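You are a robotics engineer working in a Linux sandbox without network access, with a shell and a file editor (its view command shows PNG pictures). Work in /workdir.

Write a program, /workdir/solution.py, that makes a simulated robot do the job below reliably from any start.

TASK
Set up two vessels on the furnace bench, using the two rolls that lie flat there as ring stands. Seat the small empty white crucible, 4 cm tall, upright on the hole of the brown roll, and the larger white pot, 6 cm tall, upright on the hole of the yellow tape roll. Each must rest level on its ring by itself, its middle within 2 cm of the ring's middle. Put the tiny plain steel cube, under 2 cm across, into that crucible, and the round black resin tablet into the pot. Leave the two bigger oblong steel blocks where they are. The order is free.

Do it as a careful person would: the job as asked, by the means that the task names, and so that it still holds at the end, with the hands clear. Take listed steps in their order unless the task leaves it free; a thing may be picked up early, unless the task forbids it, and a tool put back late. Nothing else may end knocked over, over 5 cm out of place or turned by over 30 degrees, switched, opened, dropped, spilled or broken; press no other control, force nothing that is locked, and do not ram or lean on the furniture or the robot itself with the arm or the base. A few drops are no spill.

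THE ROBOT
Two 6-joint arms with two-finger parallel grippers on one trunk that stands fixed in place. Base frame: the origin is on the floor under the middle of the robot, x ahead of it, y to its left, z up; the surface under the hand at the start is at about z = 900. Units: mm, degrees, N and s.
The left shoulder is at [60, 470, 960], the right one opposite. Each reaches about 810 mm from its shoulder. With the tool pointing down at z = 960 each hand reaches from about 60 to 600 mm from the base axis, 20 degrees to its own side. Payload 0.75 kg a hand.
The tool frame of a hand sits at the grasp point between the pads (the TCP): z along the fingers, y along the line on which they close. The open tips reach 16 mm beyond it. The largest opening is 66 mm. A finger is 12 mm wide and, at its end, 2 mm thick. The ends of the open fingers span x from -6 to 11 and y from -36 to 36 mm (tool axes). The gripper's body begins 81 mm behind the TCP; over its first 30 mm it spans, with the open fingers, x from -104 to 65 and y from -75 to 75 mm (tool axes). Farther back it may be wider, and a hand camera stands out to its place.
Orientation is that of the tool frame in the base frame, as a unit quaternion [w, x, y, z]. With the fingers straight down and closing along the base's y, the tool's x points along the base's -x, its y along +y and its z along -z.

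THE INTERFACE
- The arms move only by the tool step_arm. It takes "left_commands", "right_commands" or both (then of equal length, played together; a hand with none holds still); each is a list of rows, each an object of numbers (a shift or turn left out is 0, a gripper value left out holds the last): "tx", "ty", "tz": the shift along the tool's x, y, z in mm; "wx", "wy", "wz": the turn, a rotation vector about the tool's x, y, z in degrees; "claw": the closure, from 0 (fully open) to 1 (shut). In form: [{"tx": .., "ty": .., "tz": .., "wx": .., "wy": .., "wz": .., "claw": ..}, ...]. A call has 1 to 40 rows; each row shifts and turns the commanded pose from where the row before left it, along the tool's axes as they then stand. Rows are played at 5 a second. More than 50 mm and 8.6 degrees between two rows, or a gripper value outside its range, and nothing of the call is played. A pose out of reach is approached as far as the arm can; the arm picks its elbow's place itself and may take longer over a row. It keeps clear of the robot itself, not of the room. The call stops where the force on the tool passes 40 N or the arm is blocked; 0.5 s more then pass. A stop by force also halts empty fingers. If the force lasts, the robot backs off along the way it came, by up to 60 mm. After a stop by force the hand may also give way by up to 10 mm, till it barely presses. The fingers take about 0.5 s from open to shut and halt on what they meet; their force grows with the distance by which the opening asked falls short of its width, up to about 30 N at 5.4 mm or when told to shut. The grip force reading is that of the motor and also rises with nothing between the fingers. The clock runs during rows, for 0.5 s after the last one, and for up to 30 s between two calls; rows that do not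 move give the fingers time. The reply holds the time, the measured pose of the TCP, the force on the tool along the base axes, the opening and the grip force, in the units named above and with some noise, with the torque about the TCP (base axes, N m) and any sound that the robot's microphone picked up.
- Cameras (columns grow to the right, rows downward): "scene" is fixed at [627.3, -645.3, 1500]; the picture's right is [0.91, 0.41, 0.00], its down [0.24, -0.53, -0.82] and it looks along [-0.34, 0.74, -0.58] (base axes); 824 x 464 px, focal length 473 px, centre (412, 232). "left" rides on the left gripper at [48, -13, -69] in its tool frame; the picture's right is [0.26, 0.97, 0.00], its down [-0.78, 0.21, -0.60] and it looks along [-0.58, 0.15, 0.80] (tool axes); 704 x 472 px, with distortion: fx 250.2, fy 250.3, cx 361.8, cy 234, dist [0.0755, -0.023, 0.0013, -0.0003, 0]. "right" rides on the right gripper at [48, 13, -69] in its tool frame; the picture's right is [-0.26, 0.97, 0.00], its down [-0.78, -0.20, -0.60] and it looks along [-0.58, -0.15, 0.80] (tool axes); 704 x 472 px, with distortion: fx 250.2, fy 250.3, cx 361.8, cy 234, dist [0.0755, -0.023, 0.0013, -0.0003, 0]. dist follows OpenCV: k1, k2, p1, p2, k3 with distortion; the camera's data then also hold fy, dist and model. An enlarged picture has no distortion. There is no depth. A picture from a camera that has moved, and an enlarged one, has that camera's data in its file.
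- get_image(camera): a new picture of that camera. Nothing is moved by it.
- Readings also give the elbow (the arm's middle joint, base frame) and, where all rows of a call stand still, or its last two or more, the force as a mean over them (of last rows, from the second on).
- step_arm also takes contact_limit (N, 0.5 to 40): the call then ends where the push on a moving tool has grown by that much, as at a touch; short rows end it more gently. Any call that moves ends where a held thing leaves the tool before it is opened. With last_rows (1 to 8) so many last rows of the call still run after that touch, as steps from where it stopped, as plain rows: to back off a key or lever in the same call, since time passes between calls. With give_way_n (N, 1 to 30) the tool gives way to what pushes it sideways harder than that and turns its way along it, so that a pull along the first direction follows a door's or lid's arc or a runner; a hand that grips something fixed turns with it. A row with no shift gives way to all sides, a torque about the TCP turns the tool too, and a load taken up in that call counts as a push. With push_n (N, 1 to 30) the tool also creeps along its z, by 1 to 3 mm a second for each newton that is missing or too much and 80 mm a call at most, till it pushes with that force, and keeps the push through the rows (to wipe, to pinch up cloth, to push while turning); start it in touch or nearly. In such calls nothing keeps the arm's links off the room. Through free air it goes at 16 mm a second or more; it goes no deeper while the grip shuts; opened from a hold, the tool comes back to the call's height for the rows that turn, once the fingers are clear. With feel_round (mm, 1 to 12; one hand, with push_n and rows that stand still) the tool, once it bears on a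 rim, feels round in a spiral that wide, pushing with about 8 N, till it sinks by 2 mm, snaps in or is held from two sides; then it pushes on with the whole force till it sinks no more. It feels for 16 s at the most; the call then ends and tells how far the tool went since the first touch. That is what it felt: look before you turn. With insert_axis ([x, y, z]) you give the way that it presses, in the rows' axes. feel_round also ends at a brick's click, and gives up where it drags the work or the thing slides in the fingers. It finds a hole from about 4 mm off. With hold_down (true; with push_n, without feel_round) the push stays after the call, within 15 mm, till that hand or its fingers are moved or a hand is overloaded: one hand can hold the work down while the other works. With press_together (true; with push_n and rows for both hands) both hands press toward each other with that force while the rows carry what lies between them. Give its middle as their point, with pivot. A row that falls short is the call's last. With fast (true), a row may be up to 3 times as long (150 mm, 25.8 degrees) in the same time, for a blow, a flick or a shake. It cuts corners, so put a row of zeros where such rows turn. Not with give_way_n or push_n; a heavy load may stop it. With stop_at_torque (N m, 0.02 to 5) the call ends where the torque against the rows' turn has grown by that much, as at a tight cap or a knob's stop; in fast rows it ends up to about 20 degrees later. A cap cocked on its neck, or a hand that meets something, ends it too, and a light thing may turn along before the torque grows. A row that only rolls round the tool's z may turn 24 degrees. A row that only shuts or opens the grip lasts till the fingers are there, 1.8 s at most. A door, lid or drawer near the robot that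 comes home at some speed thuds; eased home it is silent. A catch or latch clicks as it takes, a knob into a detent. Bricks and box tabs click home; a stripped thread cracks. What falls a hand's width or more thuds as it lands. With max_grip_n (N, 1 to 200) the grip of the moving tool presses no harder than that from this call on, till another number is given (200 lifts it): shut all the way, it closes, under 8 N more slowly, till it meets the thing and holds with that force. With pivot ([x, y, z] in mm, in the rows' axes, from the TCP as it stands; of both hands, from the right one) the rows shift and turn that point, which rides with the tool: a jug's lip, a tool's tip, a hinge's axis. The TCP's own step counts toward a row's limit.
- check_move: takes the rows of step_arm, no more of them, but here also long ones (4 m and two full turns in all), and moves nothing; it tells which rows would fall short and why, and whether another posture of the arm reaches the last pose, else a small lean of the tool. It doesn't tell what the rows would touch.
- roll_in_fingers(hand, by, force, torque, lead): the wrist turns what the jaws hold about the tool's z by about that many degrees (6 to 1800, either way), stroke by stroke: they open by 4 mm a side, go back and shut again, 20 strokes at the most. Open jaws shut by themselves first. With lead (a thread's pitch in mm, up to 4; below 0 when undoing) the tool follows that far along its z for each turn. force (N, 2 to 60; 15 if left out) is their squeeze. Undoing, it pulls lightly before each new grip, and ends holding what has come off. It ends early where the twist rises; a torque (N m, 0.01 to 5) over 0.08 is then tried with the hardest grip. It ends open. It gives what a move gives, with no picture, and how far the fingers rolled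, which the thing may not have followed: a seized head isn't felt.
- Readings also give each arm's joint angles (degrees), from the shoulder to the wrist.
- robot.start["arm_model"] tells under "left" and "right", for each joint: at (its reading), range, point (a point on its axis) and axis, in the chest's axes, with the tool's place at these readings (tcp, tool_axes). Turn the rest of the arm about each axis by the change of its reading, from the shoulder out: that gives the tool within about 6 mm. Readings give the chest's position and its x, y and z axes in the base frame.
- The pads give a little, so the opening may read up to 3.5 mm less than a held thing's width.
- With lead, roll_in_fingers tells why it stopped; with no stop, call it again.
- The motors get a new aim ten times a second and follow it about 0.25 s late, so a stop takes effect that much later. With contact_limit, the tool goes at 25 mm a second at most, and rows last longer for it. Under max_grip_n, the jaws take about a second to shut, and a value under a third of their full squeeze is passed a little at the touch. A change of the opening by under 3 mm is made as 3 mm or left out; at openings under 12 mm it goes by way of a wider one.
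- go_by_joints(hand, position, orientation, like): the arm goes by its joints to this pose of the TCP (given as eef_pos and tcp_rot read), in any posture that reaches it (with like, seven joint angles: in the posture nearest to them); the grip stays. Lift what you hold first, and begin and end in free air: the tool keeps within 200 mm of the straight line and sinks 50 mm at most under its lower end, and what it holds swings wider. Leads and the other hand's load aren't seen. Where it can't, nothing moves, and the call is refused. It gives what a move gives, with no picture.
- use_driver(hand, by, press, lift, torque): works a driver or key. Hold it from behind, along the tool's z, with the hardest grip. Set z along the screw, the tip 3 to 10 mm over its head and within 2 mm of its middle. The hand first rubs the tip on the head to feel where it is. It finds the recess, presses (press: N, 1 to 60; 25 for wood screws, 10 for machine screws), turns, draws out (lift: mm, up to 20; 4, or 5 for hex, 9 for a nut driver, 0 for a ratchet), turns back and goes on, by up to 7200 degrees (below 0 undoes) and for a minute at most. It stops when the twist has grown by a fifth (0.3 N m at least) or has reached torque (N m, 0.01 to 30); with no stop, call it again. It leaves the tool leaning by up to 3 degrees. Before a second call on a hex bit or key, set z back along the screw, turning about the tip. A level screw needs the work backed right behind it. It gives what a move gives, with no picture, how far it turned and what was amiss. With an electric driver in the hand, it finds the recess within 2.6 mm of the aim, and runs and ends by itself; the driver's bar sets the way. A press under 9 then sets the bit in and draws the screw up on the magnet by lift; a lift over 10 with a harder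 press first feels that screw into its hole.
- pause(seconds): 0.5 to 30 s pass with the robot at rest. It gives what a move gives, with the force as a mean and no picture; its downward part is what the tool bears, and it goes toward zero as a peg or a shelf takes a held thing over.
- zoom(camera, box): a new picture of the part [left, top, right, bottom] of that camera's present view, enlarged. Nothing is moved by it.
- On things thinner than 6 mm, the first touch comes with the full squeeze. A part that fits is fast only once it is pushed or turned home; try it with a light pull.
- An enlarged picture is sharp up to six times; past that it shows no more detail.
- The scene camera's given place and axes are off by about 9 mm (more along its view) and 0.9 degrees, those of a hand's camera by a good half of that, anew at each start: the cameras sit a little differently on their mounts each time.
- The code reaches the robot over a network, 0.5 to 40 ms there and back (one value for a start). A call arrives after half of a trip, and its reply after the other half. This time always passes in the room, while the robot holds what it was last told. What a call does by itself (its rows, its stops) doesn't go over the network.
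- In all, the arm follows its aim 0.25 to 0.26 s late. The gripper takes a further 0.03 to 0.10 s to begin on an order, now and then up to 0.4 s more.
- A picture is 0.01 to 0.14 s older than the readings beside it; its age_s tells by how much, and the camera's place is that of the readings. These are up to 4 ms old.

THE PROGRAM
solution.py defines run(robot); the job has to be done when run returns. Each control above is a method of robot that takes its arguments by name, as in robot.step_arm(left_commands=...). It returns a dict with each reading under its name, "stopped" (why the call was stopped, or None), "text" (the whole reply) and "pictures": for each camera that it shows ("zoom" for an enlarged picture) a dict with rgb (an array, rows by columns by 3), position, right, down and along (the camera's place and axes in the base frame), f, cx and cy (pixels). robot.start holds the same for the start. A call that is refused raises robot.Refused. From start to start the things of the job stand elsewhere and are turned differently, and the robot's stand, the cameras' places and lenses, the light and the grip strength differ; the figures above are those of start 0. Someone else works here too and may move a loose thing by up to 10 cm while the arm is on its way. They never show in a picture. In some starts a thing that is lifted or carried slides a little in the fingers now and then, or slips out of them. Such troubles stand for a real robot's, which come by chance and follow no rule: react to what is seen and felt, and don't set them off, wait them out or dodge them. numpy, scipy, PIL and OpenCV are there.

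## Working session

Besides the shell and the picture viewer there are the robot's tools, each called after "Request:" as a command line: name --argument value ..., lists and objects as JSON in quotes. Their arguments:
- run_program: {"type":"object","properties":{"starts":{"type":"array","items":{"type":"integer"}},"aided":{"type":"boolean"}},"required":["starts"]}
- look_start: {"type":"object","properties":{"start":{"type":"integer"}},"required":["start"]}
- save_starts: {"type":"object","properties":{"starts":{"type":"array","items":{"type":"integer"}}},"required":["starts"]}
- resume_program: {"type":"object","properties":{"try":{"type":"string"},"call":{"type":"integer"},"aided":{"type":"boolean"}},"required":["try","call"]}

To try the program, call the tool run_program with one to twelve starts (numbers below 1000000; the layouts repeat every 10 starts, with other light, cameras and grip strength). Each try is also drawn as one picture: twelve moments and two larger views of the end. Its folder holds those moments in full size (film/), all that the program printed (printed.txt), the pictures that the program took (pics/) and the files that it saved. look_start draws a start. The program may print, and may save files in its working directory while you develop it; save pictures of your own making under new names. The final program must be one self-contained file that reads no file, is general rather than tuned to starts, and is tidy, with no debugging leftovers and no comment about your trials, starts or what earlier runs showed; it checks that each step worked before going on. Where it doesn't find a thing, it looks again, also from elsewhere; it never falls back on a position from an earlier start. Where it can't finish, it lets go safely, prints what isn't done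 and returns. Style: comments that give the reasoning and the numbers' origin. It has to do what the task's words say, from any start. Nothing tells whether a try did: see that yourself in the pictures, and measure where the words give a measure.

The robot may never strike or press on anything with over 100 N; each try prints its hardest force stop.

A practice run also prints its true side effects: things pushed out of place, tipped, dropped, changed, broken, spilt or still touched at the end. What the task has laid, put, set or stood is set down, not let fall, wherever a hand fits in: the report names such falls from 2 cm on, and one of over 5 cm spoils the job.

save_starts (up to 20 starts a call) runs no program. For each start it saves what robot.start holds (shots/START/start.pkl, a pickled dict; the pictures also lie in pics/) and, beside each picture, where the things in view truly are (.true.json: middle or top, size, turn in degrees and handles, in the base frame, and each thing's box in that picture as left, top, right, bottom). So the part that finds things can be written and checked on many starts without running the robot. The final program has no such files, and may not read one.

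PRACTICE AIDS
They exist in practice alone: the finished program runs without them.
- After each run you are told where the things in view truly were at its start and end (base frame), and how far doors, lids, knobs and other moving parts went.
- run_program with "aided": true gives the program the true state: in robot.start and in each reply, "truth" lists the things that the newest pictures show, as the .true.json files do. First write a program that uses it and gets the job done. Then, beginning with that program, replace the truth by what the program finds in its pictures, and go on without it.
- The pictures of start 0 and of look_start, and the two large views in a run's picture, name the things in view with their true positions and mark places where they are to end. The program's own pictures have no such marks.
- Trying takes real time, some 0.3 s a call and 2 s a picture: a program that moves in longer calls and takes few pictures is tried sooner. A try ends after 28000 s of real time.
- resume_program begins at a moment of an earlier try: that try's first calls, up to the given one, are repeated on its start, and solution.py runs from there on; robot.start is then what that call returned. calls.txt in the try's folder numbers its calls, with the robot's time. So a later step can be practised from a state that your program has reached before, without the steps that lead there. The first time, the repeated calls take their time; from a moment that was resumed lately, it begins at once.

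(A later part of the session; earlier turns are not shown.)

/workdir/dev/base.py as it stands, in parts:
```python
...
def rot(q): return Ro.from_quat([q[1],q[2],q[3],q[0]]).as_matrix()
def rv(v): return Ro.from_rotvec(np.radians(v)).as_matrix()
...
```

```bash
cd /workdir
cat > dev/t8.py <<'EOF'
from base import *
def Rz(a): return rv([0,0,a])
def Ry(a): return rv([0,a,0])
def fk(q,s):
    A=Rz(q[0]); e=A@Ry(q[1])@[59.55,0,300]; F=A@Ry(q[1]+q[2]); R=F@Rz(q[3])@Ry(q[4])@Rz(q[5])
    return np.array([60,-470*s,960])+e+F[:,2]*300+R[:,2]*199.8,R
def ik(p,R,s):
    w=p-R[:,2]*199.8-[60,-470*s,960]; az=np.arctan2(w[1],w[0]); r=np.hypot(w[0],w[1]); d=np.linalg.norm(w); a=np.hypot(59.55,300); b=300
    q1=np.arctan2(r,w[2])-np.arccos((a*a+d*d-b*b)/(2*a*d)); f=np.arctan2(r,w[2])+np.arccos((b*b+d*d-a*a)/(2*b*d)); q1-=np.arctan2(59.55,300)
    W=(Rz(np.degrees(az))@Ry(np.degrees(f))).T@R
    return np.degrees([az,q1,f-q1,np.arctan2(W[1,2],W[0,2]),np.arccos(W[2,2]),np.arctan2(W[2,1],-W[2,0])])
if __name__=='__main__':
  for run in('003_start4','003_start3','004_start4'):
    log=pickle.load(open(f'runs/{run}/log.pkl','rb')); prev={}; L=[];E=[]
    for n,kw,r in log:
        for h,s in(('left',-1),('right',1)):
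            if h+'_commands' in kw:
                q=ik(np.array(r[h+'_eef_pos']),rot(r[h+'_tcp_rot']),s); qr=np.array(r[h+'_joint angles'])[[0,1,3,4,5,6]]*[s,1,1,s,1,s]; qc=ik(*r['cmd'][h],s); E.append(q-qr)
                if h in prev and np.abs(qc-prev[h]).max()>1:
                    if run!='003_start3': print(h[0],'q',qr.round(),'dq',(qc-prev[h]).round(),'lag',(qc-qr).round(2))
                prev[h]=qc
    print(run,'ik-read',np.median(E,0),np.std(E,0))
log=pickle.load(open('runs/004_start4/log.pkl','rb'))
last=None
for i,(n,kw,r) in enumerate(log):
    for t in r['truth']:
        if t['name']=='dosing pot' and t['centre']!=last: last=t['centre']; print(i,n,r['left_eef_pos'],last)
EOF
python3 dev/t8.py
```

```text
r q [ 53.   6.  77.   0.  99. 142.] dq [-2. -3.  4.  0. -1. 88.] lag [-0.08 -1.29  0.27 -0.1  -0.08  0.52]
r q [52.  5. 77.  0. 99. 53.] dq [  0.   0.   0.   0.   0. -90.] lag [ 0.02 -1.19  0.17 -0.1  -0.08 -0.18]
r q [ 52.   5.  77.   0.  99. -37.] dq [  0.   0.   0.   0.   0. -90.] lag [ 0.02 -1.19  0.07 -0.1  -0.08 -0.18]
r q [52.  5. 77.  0. 99. 52.] dq [ 0.  0.  0.  0.  0. 90.] lag [ 0.02 -0.99 -0.03 -0.1  -0.08  0.12]
l q [-51. -16.  92.   2.  96. -10.] dq [  5.  -9. -10.  25.  55. -41.] lag [ 0.78 -1.12 -0.56 -0.39  0.04  0.13]
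r q [53.  8. 85.  0. 87. 53.] dq [  1.   4.   8.   0. -12.   1.] lag [-0.07  0.38  0.76 -0.2  -0.44  0.03]
r q [ 40.   0. 103.   0.  78.  -0.] dq [-14.  -9.  17.   0.  -8. -54.] lag [-0.33 -0.95 -0.09 -0.2   0.04 -0.33]
r q [ 39.   0. 103.   0.  78. -41.] dq [  0.   0.   0.   0.   0. -40.] lag [-0.03 -0.95 -0.09 -0.2  -0.06 -0.03]
r q [ 39. -18. 125.   1.  43.  -2.] dq [ -0. -17.  23.   1. -36.  39.] lag [ 0.24 -0.79  0.45 -0.34 -0.55  0.56]
r q [48.  9. 92. -2. 49.  4.] dq [  9.  28. -35.  -3.   7.   6.] lag [ 0.12  0.55 -0.81 -0.18  0.41  0.09]
r q [ 49.   2. 116. -46.   4.  47.] dq [  1.  -9.  26. -51. -46.  51.] lag [ 0.09 -1.36  0.4  -7.44 -0.2   7.41]
r q [ 50.  16.  90. -14.  19.  16.] dq [  2.  16. -27.  39.  15. -38.] lag [ 0.13  0.6  -0.86 -0.32  0.23  0.3 ]
r q [53. 28. 56. -1. 86.  8.] dq [  3.  11. -34.  13.  67.  -8.] lag [ 0.14  0.66 -0.76 -0.03  0.31  0.01]
r q [ 53.  40.  34.   0. 106.  82.] dq [ -1.  12. -21.   1.  19.  74.] lag [-0.1  -0.02  0.42  0.   -0.5   0.3 ]
r q [ 27. -16. 114.   0.  83. -33.] dq [ -26.  -57.   78.    0.  -22. -116.] lag [-0.23 -0.59 -0.18 -0.5   0.18 -0.23]
r q [ 26. -16. 114.   1.  83.  26.] dq [ 0.  0.  0.  0.  0. 60.] lag [ 0.37 -0.39 -0.28 -0.7   0.08  0.87]
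r q [53.  8. 86.  0. 86. 52.] dq [ 27.  25. -28.   0.   3.  27.] lag [ 0.43  0.18 -0.44 -0.4   0.36  0.63]
003_start4 ik-read [-0.01 -0.01  0.03 -0.02 -0.02  0.02] [0.05 0.04 0.06 0.18 0.05 0.2 ]
003_start3 ik-read [ 0.   -0.02  0.02 -0.04 -0.05  0.08] [0.05 0.05 0.07 0.18 0.08 0.17]
r q [ 18. -38. 137.   5.  51.  -9.] dq [ 23. -36.  34.   5. -27.  -9.] lag [-0.07 -0.56  0.44 -0.32 -0.59 -0.27]
r q [ 24. -24. 136.   1.  39.  -2.] dq [  7.  15.  -2.  -4. -12.   8.] lag [ 0.39  0.61 -0.55 -0.83 -0.26  0.84]
r q [ 23. -30. 152.   7.  13.  -8.] dq [ -1.  -7.  17.   5. -25.  -6.] lag [-0.29 -0.85  0.08 -1.35  0.16  0.81]
r q [ 24.  -2. 109.   0.  73.  -1.] dq [  1.  29. -44.  -6.  60.   7.] lag [ 0.1   0.83 -0.78 -0.5   0.15  0.1 ]
r q [23.  9. 93.  0. 88. -2.] dq [ -2.  11. -16.  -0.  15.  -2.] lag [-0.29  0.71 -1.01 -0.62  0.49 -0.25]
r q [37. 17. 80.  1. 63. -1.] dq [ 14.   8. -12.   1. -26.   1.] lag [ 0.25  0.68 -0.47 -0.5  -0.71  0.23]
r q [ 37.   9. 106.   2.  21.  -3.] dq [ -0. -10.  27.   2. -42.  -2.] lag [-0.05 -1.61  0.53  0.29 -0.59 -0.51]
r q [ 30. -21. 109.   1.  83.  -0.] dq [ -6. -30.   2.  -3.  62.   4.] lag [ 0.69 -0.76 -0.43 -0.65  0.19  0.79]
l q [-42.   8.  92.  -6.  62.  20.] dq [ -1.  31. -10.  -7. -30.  21.] lag [ 0.2  -0.07  0.09 -0.95 -0.56  0.9 ]
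l q [-38.  -4. 122. -30.  24.  40.] dq [  3. -13.  30. -24. -38.  20.] lag [ 0.18 -1.59  0.54 -1.6  -0.61  1.36]
l q [-48.  31.  54.   0.  96.  22.] dq [ -9.  36. -69.  32.  73. -19.] lag [ 0.08  0.06 -0.81 -0.4   0.34  0.28]
l q [-47.  31.  67.  -2.  50.   4.] dq [  0.  -2.  14.  -2. -47. -19.] lag [-0.12 -1.99  0.06 -0.38 -0.42 -0.21]
l q [-56.  30.  56.   1.  95.  -0.] dq [ -9.   0. -11.   2.  46.  -4.] lag [-0.07 -0.77 -0.48 -0.8   0.05 -0.27]
l q [-52.  35.  50.   1.  95.   3.] dq [ 4.  6. -7.  0.  0.  4.] lag [ 0.17  0.27 -1.2  -0.7   0.52 -0.03]
l q [-63.   0. 102.  -9.  30.  13.] dq [-11. -37.  53. -11. -65.  11.] lag [ 0.14 -1.97  0.04 -1.8  -0.07  1.28]
r q [52.  9. 75.  0. 95. 52.] dq [ 22.  31. -34.   0.  12.  52.] lag [ 0.3   0.24 -0.07  0.    0.14  0.4 ]
r q [52.  9. 75.  0. 95. 72.] dq [ 0.  0.  0.  0.  0. 20.] lag [ 0.1   0.24 -0.07  0.    0.14  0.2 ]
r q [ 52.   9.  75.   0.  96. -38.] dq [   0.    0.    0.    0.    0. -110.] lag [ 0.1   0.24  0.03  0.   -0.06 -0.4 ]
r q [52.  9. 75.  0. 96. -8.] dq [ 0.  0.  0.  0.  0. 30.] lag [ 0.1   0.24  0.03  0.   -0.06  0.  ]
004_start4 ik-read [ 0.   -0.02  0.   -0.01 -0.04  0.03] [0.05 0.05 0.08 0.11 0.08 0.14]
0 start [300.4, 470.1, 1158.4] [411.0, 138.0, 930.0]
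44 step_arm [389.7, 152.0, 1009.6] [429.0, 90.0, 930.0]
```

```bash
mkdir -p /workdir/src; cd /workdir
cat > src/1_geometry.py <<'EOF'
"""Seat a crucible and a pot on two rolls; put a steel cube into one and a tablet into the other.

The arm's readings are several degrees and millimetres off, and its force reading is mostly
friction, so the work is done by sight:

* Every thing is a small solid of known size whose edges are fitted to the pictures.
* One Kalman filter holds the places of the things together with the errors of the arms and the
  cameras. Each picture improves all of them.
* Grips and ways are chosen afresh from what is seen, clear of the furniture and the other things.
* Each step is checked in a picture; one that failed is planned again from the new state.

Units are mm, degrees and N. A pose is a 4 x 4 matrix, in the base frame unless said otherwise.
"""
import itertools

import cv2
import numpy as np
from scipy.sparse.csgraph import dijkstra
from scipy.spatial.transform import Rotation

BENCH_Z = 900.0
UP = np.array([0.0, 0.0, 1.0])


class Mishap(Exception):
    """A step did not go as planned."""


# ---------------------------------------------------------------------------------------------
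# Poses. These functions also work on stacks of poses.
# ---------------------------------------------------------------------------------------------

def shift(offset):
    offset = np.asarray(offset, float)
    T = np.zeros(offset.shape[:-1] + (4, 4)) + np.eye(4)
    T[..., :3, 3] = offset
    return T


def turn(vector):
    """The pose that turns by a rotation vector."""
    vector = np.radians(np.asarray(vector, float))
    T = shift(np.zeros(vector.shape))
    T[..., :3, :3] = Rotation.from_rotvec(vector.reshape(-1, 3)).as_matrix().reshape(
        vector.shape + (3,))
    return T


def about(axis, angle):
    return turn(np.multiply.outer(angle, np.eye(3)["xyz".index(axis)]))


def place(T):
    return T[..., :3, 3]


def apply(T, points):
    return points @ np.swapaxes(T[..., :3, :3], -1, -2) + T[..., None, :3, 3]


def nudge(T, step):
    """T shifted by step[:3] and turned about its own origin by step[3:], in the parent's axes."""
    step = np.asarray(step, float)
    moved = turn(step[..., 3:]) @ T
    moved[..., :3, 3] = place(T) + step[..., :3]
    return moved


def difference(A, B):
    """The step that nudges B into A."""
    R = A[..., :3, :3] @ np.swapaxes(B[..., :3, :3], -1, -2)
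    vector = Rotation.from_matrix(R.reshape(-1, 3, 3)).as_rotvec(degrees=True)
    return np.concatenate([place(A) - place(B), vector.reshape(R.shape[:-1])], -1)


def heading(azimuth, tilt):
    """The tool pointing down and leaning by tilt toward azimuth; the fingers close level."""
    return about("z", azimuth) @ about("y", 180.0 - np.asarray(tilt, float))


def lean(T):
    """How far the z axis of a pose is from upright."""
    return np.degrees(np.arccos(np.clip(T[..., 2, 2], -1, 1)))


def grid(*axes):
    return np.stack(np.meshgrid(*axes, indexing="ij"), -1).reshape(-1, len(axes)).astype(float)


inv = np.linalg.inv


def norm(vectors):
    return np.linalg.norm(vectors, axis=-1)


# ---------------------------------------------------------------------------------------------
# Solids: they give edges to look for, hide what is behind them and are kept clear of.
# ---------------------------------------------------------------------------------------------

def circle(radius, z, corners=32):
    angle = np.arange(corners) * 2 * np.pi / corners
    return np.c_[radius * np.cos(angle), radius * np.sin(angle), np.full(corners, float(z))]


def rectangle(x0, x1, y0, y1, z):
    return np.array([[x0, y0, z], [x1, y0, z], [x1, y1, z], [x0, y1, z]], float)


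class Solid:
    """A convex body stacked from polygons, with sample points every `pitch` along its edges.

    An edge's polarity is +1 where the picture is brighter outside it, -1 where it is brighter
    inside, 0 where that depends on the light. `outline` and `rim` give it for the silhouette and
    for the last polygon; `marks` are further (polygon, polarity) edges on the top face.
    """

    def __init__(self, rings, pitch, outline=0, rim=0, marks=(), creases=True):
        rings = np.array(rings, float)
        levels, n = rings.shape[:2]
        self.rings, self.outline = rings, outline
        self.middle = rings.mean((0, 1))
        self.radius = norm(rings - self.middle).max()
        sides = [rings[[k, k, k + 1, k + 1], [i, (i + 1) % n, (i + 1) % n, i]]
                 for k in range(levels - 1) for i in range(n)]
        faces = [rings[0], *sides, rings[-1]]
        centres = np.array([f.mean(0) for f in faces])
        normals = np.array([np.cross(f - c, np.roll(f, -1, 0) - c).sum(0)
                            for f, c in zip(faces, centres)])
        normals *= (np.sign((normals * (centres - self.middle)).sum(1)) / norm(normals))[:, None]
        self.normals, self.offsets = normals, (normals * centres).sum(1)
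        top = len(faces) - 1

        def face(k, i):
            return 0 if k < 0 else top if k == levels - 1 else 1 + k * n + i % n

        edges = [(rings[k, i], rings[k, (i + 1) % n], face(k - 1, i), face(k, i),
                  rim * (k == levels - 1)) for k in range(levels) for i in range(n)]
        edges += [(rings[k, i], rings[k + 1, i], face(k, i - 1), face(k, i), 0)
                  for k in range(levels - 1) for i in range(n)]
        edges += [(a, b, top, top, polarity) for ring, polarity in marks
                  for a, b in zip(ring, np.roll(ring, -1, 0))]
        samples = []
        for a, b, one, other, polarity in edges:
            count = max(1, round(norm(b - a) / pitch))
            samples += [(a + (j + 0.5) / count * (b - a), (b - a) / count, (one, other), polarity)
                        for j in range(count)]
        self.points, self.steps, self.faces, self.polarity = map(np.array, zip(*samples))
        is_mark = self.faces[:, 0] == self.faces[:, 1]
        self.sharp = is_mark | creases & (normals[self.faces].prod(1).sum(1) < 0.7)
        # Outward is away from the middle of the top face for its edges, else from the body's.
        on_top = (self.faces == top).any(1)
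        self.outward = self.points - np.where(on_top[:, None], centres[-1], self.middle)

    def edges_from(self, eye):
        """Indices and polarities of the samples on the silhouette and on visible creases."""
        facing = (self.normals @ eye > self.offsets)[self.faces]
        silhouette = facing[:, 0] != facing[:, 1]
        index = np.flatnonzero(silhouette | self.sharp & facing[:, 0])
        polarity = np.where(facing[:, 1], self.polarity, 0) + self.outline * silhouette
        return index, polarity[index]

    def hides(self, eye, points, grow):
        """Which of the sight lines from the eye to the points pass through the grown solid."""
        near = self.normals @ eye - self.offsets - grow
        far = points @ self.normals.T - self.offsets - grow
        crossing = near / (near - far + 1e-9)
        enter = np.where((near > 0) & (far <= 0), crossing, 0).max(-1)
        leave = np.where((near <= 0) & (far > 0), crossing, 1).min(-1)
        return (enter < leave) & ~((near > 0) & (far > 0)).any(-1)

    def skin(self, spacing):
        """Points spread over the surface."""
        cloud = []
        for low, high in zip(self.rings, self.rings[1:]):
            for t in np.linspace(0, 1, 2 + int(norm(high - low).max() / spacing)):
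                ring = low + t * (high - low)
                for a, b in zip(ring, np.roll(ring, -1, 0)):
                    cloud.append(np.linspace(a, b, 1 + int(norm(b - a) / spacing), False))
        return np.concatenate(cloud)


class Box(Solid):
    def __init__(self, x0, x1, y0, y1, z0, z1, pitch=6.0):
        super().__init__([rectangle(x0, x1, y0, y1, z0), rectangle(x0, x1, y0, y1, z1)], pitch)
        self.half = np.array([x1 - x0, y1 - y0, z1 - z0]) / 2

    def distance(self, points):
        gap = np.abs(points - self.middle) - self.half
        return norm(np.maximum(gap, 0)) + np.minimum(gap.max(-1), 0)


class Round(Solid):
    """A turned body with a profile of (radius, z); with a wall thickness, an open cup."""

    def __init__(self, profile, wall=None, marks=(), pitch=0.7, **looks):
        self.radii, self.heights = np.array(profile, float).T
        self.wall = wall
        marks = [(circle(radius, self.heights[-1]), polarity) for radius, polarity in marks]
        super().__init__([circle(*level) for level in profile], pitch, marks=marks, **looks)

    def distance(self, points):
        z = points[..., 2]
        side = norm(points[..., :2]) - np.interp(z, self.heights, self.radii)
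        if self.wall:
            side = np.maximum(side, -side - self.wall)
        end = np.maximum(z - self.heights[-1], self.heights[0] - z)
        return (np.hypot(np.maximum(side, 0), np.maximum(end, 0))
                + np.minimum(np.maximum(side, end), 0))
EOF
cat > src/2_models.py <<'EOF'


# ---------------------------------------------------------------------------------------------
# What there is. The sizes were measured in enlarged pictures. A thing's frame sits in the middle
# of its foot.
# ---------------------------------------------------------------------------------------------

class Body:
    """Solids that move as one. Its pose is `base`, nudged by six numbers of the filter."""

    def __init__(self, name, solids, rests=(), colour=None, tolerance=0.2):
        self.name, self.solids, self.shape = name, solids, solids[0]
        self.rests = rests          # the ways it can lie on the bench
        self.colour = colour        # test on the logarithm of its top's colour over the bench's
        self.tolerance = tolerance  # how well its edges match the model
        self.base = None            # None while its place is unknown
        self.holder = None          # the arm in whose tool frame `base` is given
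        self.inside = None          # the vessel that it lies in
        self.slot = None

    @property
    def height(self):
        return self.shape.rings[-1, 0, 2]


def turned(rest, step, span=180):
    return list(about("z", np.arange(0, span, step)) @ rest)


def on_its_side(shape):
    """The pose of a round thing that lies on the line from its widest place to the one below."""
    (r0, r1), (z0, z1) = shape.radii[-3:][:2], shape.heights[-3:][:2]
    T = about("y", 90 - np.degrees(np.arctan2(r1 - r0, z1 - z0)))
    T = shift(-apply(T, shape.middle[None])[0]) @ T
    return shift(-apply(T, shape.rings)[..., 2].min() * UP) @ T


def is_yellow(c):
    return min(c[0], c[1]) - c[2] > 0.4


def is_brown(c):
    return c[0] - c[1] > 0.1 and c[1] < -0.1 and not is_yellow(c)


def is_grey(c):
    return np.ptp(c) < 0.4


def is_white(c):
    return is_grey(c) and c.mean() > -0.05


def is_black(c):
    return is_grey(c) and c.mean() < -0.3


def make_things():
    """The loose things, the easiest to recognise first: each find rules out places for the next."""
    upright = [np.eye(4)]
    block = Box(-20, 20, -15, 15, 0, 16, 0.7)
    stud = Round([(13, 0), (13, 77)])
    cube = Box(-9, 9, -8, 8, 0, 14, 0.7)
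    pot = Round([(27.75, 0), (32, 60)], wall=3, rim=-1, marks=[(29, 1)])
    crucible = Round([(12.9, 0), (20.1, 14), (22.4, 38.5), (22.2, 40)], wall=2.5, rim=-1,
                     marks=[(19.9, 1)])
    things = [
        Body("yellow roll", [Round([(45, 0), (45, 50)], marks=[(22.5, 1)])], upright, is_yellow),
        Body("brown roll", [Round([(50, 0), (50, 40)], marks=[(22, -1), (19.5, 1)])], upright,
             is_brown),
        Body("pot", [pot], upright, is_white),
        Body("crucible", [crucible], upright, is_white, tolerance=0.35),
        Body("tablet", [Round([(18, 0), (18, 22)], outline=1)], upright, is_black),
        Body("block", [block], turned(np.eye(4), 10), is_grey, tolerance=0.3),
        Body("second block", [block], turned(np.eye(4), 10), is_grey, tolerance=0.3),
        Body("stud", [stud], upright, is_grey, tolerance=0.5),
        Body("second stud", [stud], upright, is_grey, tolerance=0.5),
        Body("cube", [cube], turned(np.eye(4), 15), is_grey, tolerance=0.3),
    ]
    return {thing.name: thing for thing in things}


def make_furniture():
    """Bench, furnace and oven, from the bench's front edge in line with the furnace's middle.

    The first body has the edges that are sharp enough to look for; the second has the parts that
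    are only to be kept clear of.
    """
    plain = [Box(0, 650, -780, 1460, -30, 0),        # bench top
             Box(260, 580, -380, 140, 0, 12),        # furnace: base plate,
             Box(270, 526, -375, -150, 12, 122),     # control box,
             Box(329, 556, -125, 125, 190, 250),     # chamber,
             Box(328, 329, -45, 45, 198, 245),       # warning label,
             Box(331, 531, -100, 100, 250, 280),     # lid
             Box(200, 590, 390, 850, 15, 496),       # oven: housing,
             Box(180, 200, 390, 850, 118, 496)]      # door
    rough = [Box(307, 540, -120, 120, 12, 190),      # quench pot and the chamber's legs
             Box(253, 330, -47, 47, 175, 191),       # handle of the drop gate
             Box(312, 330, -68, 68, 170, 196),       # drop gate
             Box(340, 380, -20, 20, 280, 325),       # knob of the lid
             Box(243, 270, -219, -185, 49, 83),      # heat switch
             Box(136, 180, 427, 443, 253, 362),      # oven: handle,
             Box(172, 200, 650, 810, 44, 80),        # dials,
             Box(260, 310, 362, 390, 0, 40)]         # fixing bracket
    return Body("furniture", plain, tolerance=2.0), rough


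# The hand, in the tool frame. A finger is a wedge, 10 mm wide and 2 mm thick at its end, given
# here for the shut hand; it only touches things with its last few millimetres.
TIP = np.array([3.0, 0.0, 16.0])
MAX_OPENING = 66.0
FINGER_TIP = Solid([rectangle(-15.6, 15.6, 3.8, 18.4, -22), rectangle(-1.95, 7.9, 0, 1.9, 16)],
                   pitch=0.7, outline=1, creases=False)
FINGER_ROOT = Solid([rectangle(-20, 20, 8, 38, -81), rectangle(-28, 29, 5, 37, -48),
                     rectangle(-15.6, 15.6, 3.8, 18.4, -22)], pitch=6.0)
HAND_CAMERA = Box(36, 68, -28, 28, -96, -62)
HAND_PARTS = [Box(-32, 32, -76, 76, -112, -81),      # rail
              Box(-108, -32, -26, 26, -140, -81),    # unused camera and its bracket
              Box(-34, 34, -34, 34, -225, -112)]     # motors, up to the wrist
MIRROR = np.diag([1.0, -1.0, 1.0, 1.0])


def finger_frames(opening):
    return [side @ shift([0, opening / 2, 0]) for side in (np.eye(4), MIRROR)]


# ---------------------------------------------------------------------------------------------
# The arm: waist, shoulder, elbow, and a roll-pitch-roll wrist.
# ---------------------------------------------------------------------------------------------

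# From robot.start["arm_model"]; the upper arm is cranked forward by atan(60 / 300).
UPPER_ARM, FOREARM, WRIST_TO_TCP, CRANK = 305.85, 300.0, 199.8, 11.23
LINK = Box(-35, 35, -35, 35, -30, 320, pitch=50)

# The filter's numbers for one arm, and how large they may be. The joints' zeros are off, most of
# all in the wrist; the links sag under their weight; the camera sits askew on the hand. What
# this does not explain is called play, and is forgotten as the arm moves on.
ZEROS, SAG, STAND, PLAY, MOUNT = (slice(0, 6), slice(6, 9), slice(9, 12), slice(12, 18),
                                  slice(18, 24))
ARM_SPREAD = np.array([1, 1, 1, 3, 2.5, 2, 0.6, 0.6, 0.6, 5, 5, 5,
                       1.2, 1.2, 1.2, 0.3, 0.3, 0.3, 4, 4, 4, 0.35, 0.35, 0.35])


class Arm:
    """Kinematics and present readings. Both arms' joints are counted as the right one's are."""

    def __init__(self, name, start):
        self.name = name
        self.shoulder = np.add(start["chest position"], start["arm_model"][name]["point"][1])
        self.side = np.sign(self.shoulder[1])
        self.read(start)
        self.mount = inv(self.forward(self.joints)) @ camera_pose(start["pictures"][name])
        self.command = self.joints.copy()  # where the motors were last told to go
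        self.slack = np.zeros(6)           # command minus joint, as far as friction explains it
        self.load = None
        self.slot = None

    def read(self, reply):
        T = shift(reply[self.name + "_eef_pos"])
        T[:3, :3] = Rotation.from_quat(np.roll(reply[self.name + "_tcp_rot"], -1)).as_matrix()
        self.joints = self.inverse(T)
        self.opening = reply[self.name + "_opening"]

    def links(self, q):
        """Poses at the shoulder, the elbow and the TCP, each with z along its link."""
        upper = shift(self.shoulder) @ about("z", q[..., 0]) @ about("y", q[..., 1] + CRANK)
        fore = upper @ shift(UPPER_ARM * UP) @ about("y", q[..., 2] - CRANK)
        wrist = about("z", q[..., 3]) @ about("y", q[..., 4]) @ about("z", q[..., 5])
        return upper, fore, fore @ shift(FOREARM * UP) @ wrist @ shift(WRIST_TO_TCP * UP)

    def forward(self, q):
        return self.links(q)[2]

    def inverse(self, T):
        """Joints with the elbow up and the wrist bent down; out of reach, with a straight arm."""
        wrist = place(T) - WRIST_TO_TCP * T[..., :3, 2] - self.shoulder
        span = np.clip(norm(wrist), 10, UPPER_ARM + FOREARM)

        def corner(a, b):
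            return np.degrees(np.arccos(np.clip((a * a + span ** 2 - b * b) / (2 * a * span),
                                                -1, 1)))

        waist = np.degrees(np.arctan2(wrist[..., 1], wrist[..., 0]))
        slope = np.degrees(np.arctan2(norm(wrist[..., :2]), wrist[..., 2]))
        shoulder = slope - corner(UPPER_ARM, FOREARM) - CRANK
        forearm = slope + corner(FOREARM, UPPER_ARM)
        W = about("y", -forearm) @ about("z", -waist) @ T
        last = np.degrees([np.arctan2(W[..., 1, 2], W[..., 0, 2]), np.radians(lean(W)),
                           np.arctan2(W[..., 2, 1], -W[..., 2, 0])])
        return np.stack([waist, shoulder, forearm - shoulder, *last], -1)

    def joint_errors(self, q, errors):
        """Wrong zeros, and a sag that grows with the lever of each link's weight."""
        upper = np.sin(np.radians(q[..., 1] + CRANK))
        fore = np.sin(np.radians(q[..., 1] + q[..., 2]))
        hand = np.sin(np.radians(q[..., 1] + q[..., 2] + q[..., 4]))
        sag = errors[..., SAG] * np.stack([upper + (fore + hand) / 2, fore + hand / 2, hand], -1)
        return errors[..., ZEROS] + sag @ np.eye(6)[[1, 2, 4]]

    def true_pose(self, q, errors):
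        T = self.forward(q + self.joint_errors(q, errors))
        return shift(errors[..., STAND]) @ nudge(T, errors[..., PLAY])

    def joints_for(self, T, errors):
        """The joint readings at which the tool truly is at T."""
        q = self.inverse(nudge(shift(-errors[STAND]) @ T, -errors[PLAY]))
        return q - self.joint_errors(q - self.joint_errors(q, errors), errors)


def camera_pose(picture):
    T = shift(picture["position"])
    u, _, v = np.linalg.svd(np.array([picture["right"], picture["down"], picture["along"]]).T)
    T[:3, :3] = u @ v
    return T
EOF
```

```text
(no output)
```

```bash
cd /workdir; ls -la . src dev runs; cat src/1_geometry.py
```

```text
.:
total 44
drwxr-xr-x  9 agent agent 4096 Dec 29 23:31 .
drwxr-xr-x 22 root  root  4096 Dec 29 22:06 ..
drwxr-xr-x  3 agent agent 4096 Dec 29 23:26 dev
drwxr-xr-x  2 agent agent 4096 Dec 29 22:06 pics
drwxr-xr-x  6 agent agent 4096 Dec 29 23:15 runs
drwxr-xr-x 22 agent agent 4096 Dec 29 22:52 shots
-rw-r--r--  1 agent agent 1461 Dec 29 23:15 solution.py
drwxr-xr-x  2 agent agent 4096 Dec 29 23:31 src
drwxr-xr-x  3 agent agent 4096 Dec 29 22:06 start0
drwxr-xr-x  2 agent agent 4096 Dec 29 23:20 v

dev:
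total 76
drwxr-xr-x 3 agent agent 4096 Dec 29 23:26 .
drwxr-xr-x 9 agent agent 4096 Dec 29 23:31 ..
drwxr-xr-x 2 agent agent 4096 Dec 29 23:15 __pycache__
-rw-r--r-- 1 agent agent 1609 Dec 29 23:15 base.py
-rw-r--r-- 1 agent agent 2755 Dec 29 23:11 calib.py
-rw-r--r-- 1 agent agent  405 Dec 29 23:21 furn.py
-rw-r--r-- 1 agent agent  746 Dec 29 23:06 mont.py
-rw-r--r-- 1 agent agent  227 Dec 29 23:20 shape_over.py
-rw-r--r-- 1 agent agent  839 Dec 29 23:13 t1.py
-rw-r--r-- 1 agent agent 1336 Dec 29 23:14 t2.py
-rw-r--r-- 1 agent agent 4482 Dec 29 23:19 t3.py
-rw-r--r-- 1 agent agent 2160 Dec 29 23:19 t4.py
-rw-r--r-- 1 agent agent 1545 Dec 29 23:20 t5.py
-rw-r--r-- 1 agent agent  538 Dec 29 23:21 t6.py
-rw-r--r-- 1 agent agent 2081 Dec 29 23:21 t7.py
-rw-r--r-- 1 agent agent 1622 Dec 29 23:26 t8.py
-rw-r--r-- 1 agent agent 7151 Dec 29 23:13 vis0.py

runs:
total 24
drwxr-xr-x 6 agent agent 4096 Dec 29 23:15 .
drwxr-xr-x 9 agent agent 4096 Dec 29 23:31 ..
drwxr-xr-x 4 agent agent 4096 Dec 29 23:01 002_start1
drwxr-xr-x 4 agent agent 4096 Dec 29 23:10 003_start3
drwxr-xr-x 4 agent agent 4096 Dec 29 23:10 003_start4
drwxr-xr-x 4 agent agent 4096 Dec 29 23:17 004_start4

src:
total 32
drwxr-xr-x 2 agent agent  4096 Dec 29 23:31 .
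drwxr-xr-x 9 agent agent  4096 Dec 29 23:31 ..
-rw-r--r-- 1 agent agent  8836 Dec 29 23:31 1_geometry.py
-rw-r--r-- 1 agent agent 10161 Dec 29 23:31 2_models.py
"""Seat a crucible and a pot on two rolls; put a steel cube into one and a tablet into the other.

The arm's readings are several degrees and millimetres off, and its force reading is mostly
friction, so the work is done by sight:

* Every thing is a small solid of known size whose edges are fitted to the pictures.
* One Kalman filter holds the places of the things together with the errors of the arms and the
  cameras. Each picture improves all of them.
* Grips and ways are chosen afresh from what is seen, clear of the furniture and the other things.
* Each step is checked in a picture; one that failed is planned again from the new state.

Units are mm, degrees and N. A pose is a 4 x 4 matrix, in the base frame unless said otherwise.
"""
import itertools

import cv2
import numpy as np
from scipy.sparse.csgraph import dijkstra
from scipy.spatial.transform import Rotation

BENCH_Z = 900.0
UP = np.array([0.0, 0.0, 1.0])


class Mishap(Exception):
    """A step did not go as planned."""


# ---------------------------------------------------------------------------------------------
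# Poses. These functions also work on stacks of poses.
# ---------------------------------------------------------------------------------------------

def shift(offset):
    offset = np.asarray(offset, float)
    T = np.zeros(offset.shape[:-1] + (4, 4)) + np.eye(4)
    T[..., :3, 3] = offset
    return T


def turn(vector):
    """The pose that turns by a rotation vector."""
    vector = np.radians(np.asarray(vector, float))
    T = shift(np.zeros(vector.shape))
    T[..., :3, :3] = Rotation.from_rotvec(vector.reshape(-1, 3)).as_matrix().reshape(
        vector.shape + (3,))
    return T


def about(axis, angle):
    return turn(np.multiply.outer(angle, np.eye(3)["xyz".index(axis)]))


def place(T):
    return T[..., :3, 3]


def apply(T, points):
    return points @ np.swapaxes(T[..., :3, :3], -1, -2) + T[..., None, :3, 3]


def nudge(T, step):
    """T shifted by step[:3] and turned about its own origin by step[3:], in the parent's axes."""
    step = np.asarray(step, float)
    moved = turn(step[..., 3:]) @ T
    moved[..., :3, 3] = place(T) + step[..., :3]
    return moved


def difference(A, B):
    """The step that nudges B into A."""
    R = A[..., :3, :3] @ np.swapaxes(B[..., :3, :3], -1, -2)
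    vector = Rotation.from_matrix(R.reshape(-1, 3, 3)).as_rotvec(degrees=True)
    return np.concatenate([place(A) - place(B), vector.reshape(R.shape[:-1])], -1)


def heading(azimuth, tilt):
    """The tool pointing down and leaning by tilt toward azimuth; the fingers close level."""
    return about("z", azimuth) @ about("y", 180.0 - np.asarray(tilt, float))


def lean(T):
    """How far the z axis of a pose is from upright."""
    return np.degrees(np.arccos(np.clip(T[..., 2, 2], -1, 1)))


def grid(*axes):
    return np.stack(np.meshgrid(*axes, indexing="ij"), -1).reshape(-1, len(axes)).astype(float)


inv = np.linalg.inv


def norm(vectors):
    return np.linalg.norm(vectors, axis=-1)


# ---------------------------------------------------------------------------------------------
# Solids: they give edges to look for, hide what is behind them and are kept clear of.
# ---------------------------------------------------------------------------------------------

def circle(radius, z, corners=32):
    angle = np.arange(corners) * 2 * np.pi / corners
    return np.c_[radius * np.cos(angle), radius * np.sin(angle), np.full(corners, float(z))]


def rectangle(x0, x1, y0, y1, z):
    return np.array([[x0, y0, z], [x1, y0, z], [x1, y1, z], [x0, y1, z]], float)


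class Solid:
    """A convex body stacked from polygons, with sample points every `pitch` along its edges.

    An edge's polarity is +1 where the picture is brighter outside it, -1 where it is brighter
    inside, 0 where that depends on the light. `outline` and `rim` give it for the silhouette and
    for the last polygon; `marks` are further (polygon, polarity) edges on the top face.
    """

    def __init__(self, rings, pitch, outline=0, rim=0, marks=(), creases=True):
        rings = np.array(rings, float)
        levels, n = rings.shape[:2]
        self.rings, self.outline = rings, outline
        self.middle = rings.mean((0, 1))
        self.radius = norm(rings - self.middle).max()
        sides = [rings[[k, k, k + 1, k + 1], [i, (i + 1) % n, (i + 1) % n, i]]
                 for k in range(levels - 1) for i in range(n)]
        faces = [rings[0], *sides, rings[-1]]
        centres = np.array([f.mean(0) for f in faces])
        normals = np.array([np.cross(f - c, np.roll(f, -1, 0) - c).sum(0)
                            for f, c in zip(faces, centres)])
        normals *= (np.sign((normals * (centres - self.middle)).sum(1)) / norm(normals))[:, None]
        self.normals, self.offsets = normals, (normals * centres).sum(1)
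        top = len(faces) - 1

        def face(k, i):
            return 0 if k < 0 else top if k == levels - 1 else 1 + k * n + i % n

        edges = [(rings[k, i], rings[k, (i + 1) % n], face(k - 1, i), face(k, i),
                  rim * (k == levels - 1)) for k in range(levels) for i in range(n)]
        edges += [(rings[k, i], rings[k + 1, i], face(k, i - 1), face(k, i), 0)
                  for k in range(levels - 1) for i in range(n)]
        edges += [(a, b, top, top, polarity) for ring, polarity in marks
                  for a, b in zip(ring, np.roll(ring, -1, 0))]
        samples = []
        for a, b, one, other, polarity in edges:
            count = max(1, round(norm(b - a) / pitch))
            samples += [(a + (j + 0.5) / count * (b - a), (b - a) / count, (one, other), polarity)
                        for j in range(count)]
        self.points, self.steps, self.faces, self.polarity = map(np.array, zip(*samples))
        is_mark = self.faces[:, 0] == self.faces[:, 1]
        self.sharp = is_mark | creases & (normals[self.faces].prod(1).sum(1) < 0.7)
        # Outward is away from the middle of the top face for its edges, else from the body's.
        on_top = (self.faces == top).any(1)
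        self.outward = self.points - np.where(on_top[:, None], centres[-1], self.middle)

    def edges_from(self, eye):
        """Indices and polarities of the samples on the silhouette and on visible creases."""
        facing = (self.normals @ eye > self.offsets)[self.faces]
        silhouette = facing[:, 0] != facing[:, 1]
        index = np.flatnonzero(silhouette | self.sharp & facing[:, 0])
        polarity = np.where(facing[:, 1], self.polarity, 0) + self.outline * silhouette
        return index, polarity[index]

    def hides(self, eye, points, grow):
        """Which of the sight lines from the eye to the points pass through the grown solid."""
        near = self.normals @ eye - self.offsets - grow
        far = points @ self.normals.T - self.offsets - grow
        crossing = near / (near - far + 1e-9)
        enter = np.where((near > 0) & (far <= 0), crossing, 0).max(-1)
        leave = np.where((near <= 0) & (far > 0), crossing, 1).min(-1)
        return (enter < leave) & ~((near > 0) & (far > 0)).any(-1)

    def skin(self, spacing):
        """Points spread over the surface."""
        cloud = []
        for low, high in zip(self.rings, self.rings[1:]):
            for t in np.linspace(0, 1, 2 + int(norm(high - low).max() / spacing)):
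                ring = low + t * (high - low)
                for a, b in zip(ring, np.roll(ring, -1, 0)):
                    cloud.append(np.linspace(a, b, 1 + int(norm(b - a) / spacing), False))
        return np.concatenate(cloud)


class Box(Solid):
    def __init__(self, x0, x1, y0, y1, z0, z1, pitch=6.0):
        super().__init__([rectangle(x0, x1, y0, y1, z0), rectangle(x0, x1, y0, y1, z1)], pitch)
        self.half = np.array([x1 - x0, y1 - y0, z1 - z0]) / 2

    def distance(self, points):
        gap = np.abs(points - self.middle) - self.half
        return norm(np.maximum(gap, 0)) + np.minimum(gap.max(-1), 0)


class Round(Solid):
    """A turned body with a profile of (radius, z); with a wall thickness, an open cup."""

    def __init__(self, profile, wall=None, marks=(), pitch=0.7, **looks):
        self.radii, self.heights = np.array(profile, float).T
        self.wall = wall
        marks = [(circle(radius, self.heights[-1]), polarity) for radius, polarity in marks]
        super().__init__([circle(*level) for level in profile], pitch, marks=marks, **looks)

    def distance(self, points):
        z = points[..., 2]
        side = norm(points[..., :2]) - np.interp(z, self.heights, self.radii)
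        if self.wall:
            side = np.maximum(side, -side - self.wall)
        end = np.maximum(z - self.heights[-1], self.heights[0] - z)
        return (np.hypot(np.maximum(side, 0), np.maximum(end, 0))
                + np.minimum(np.maximum(side, end), 0))
```

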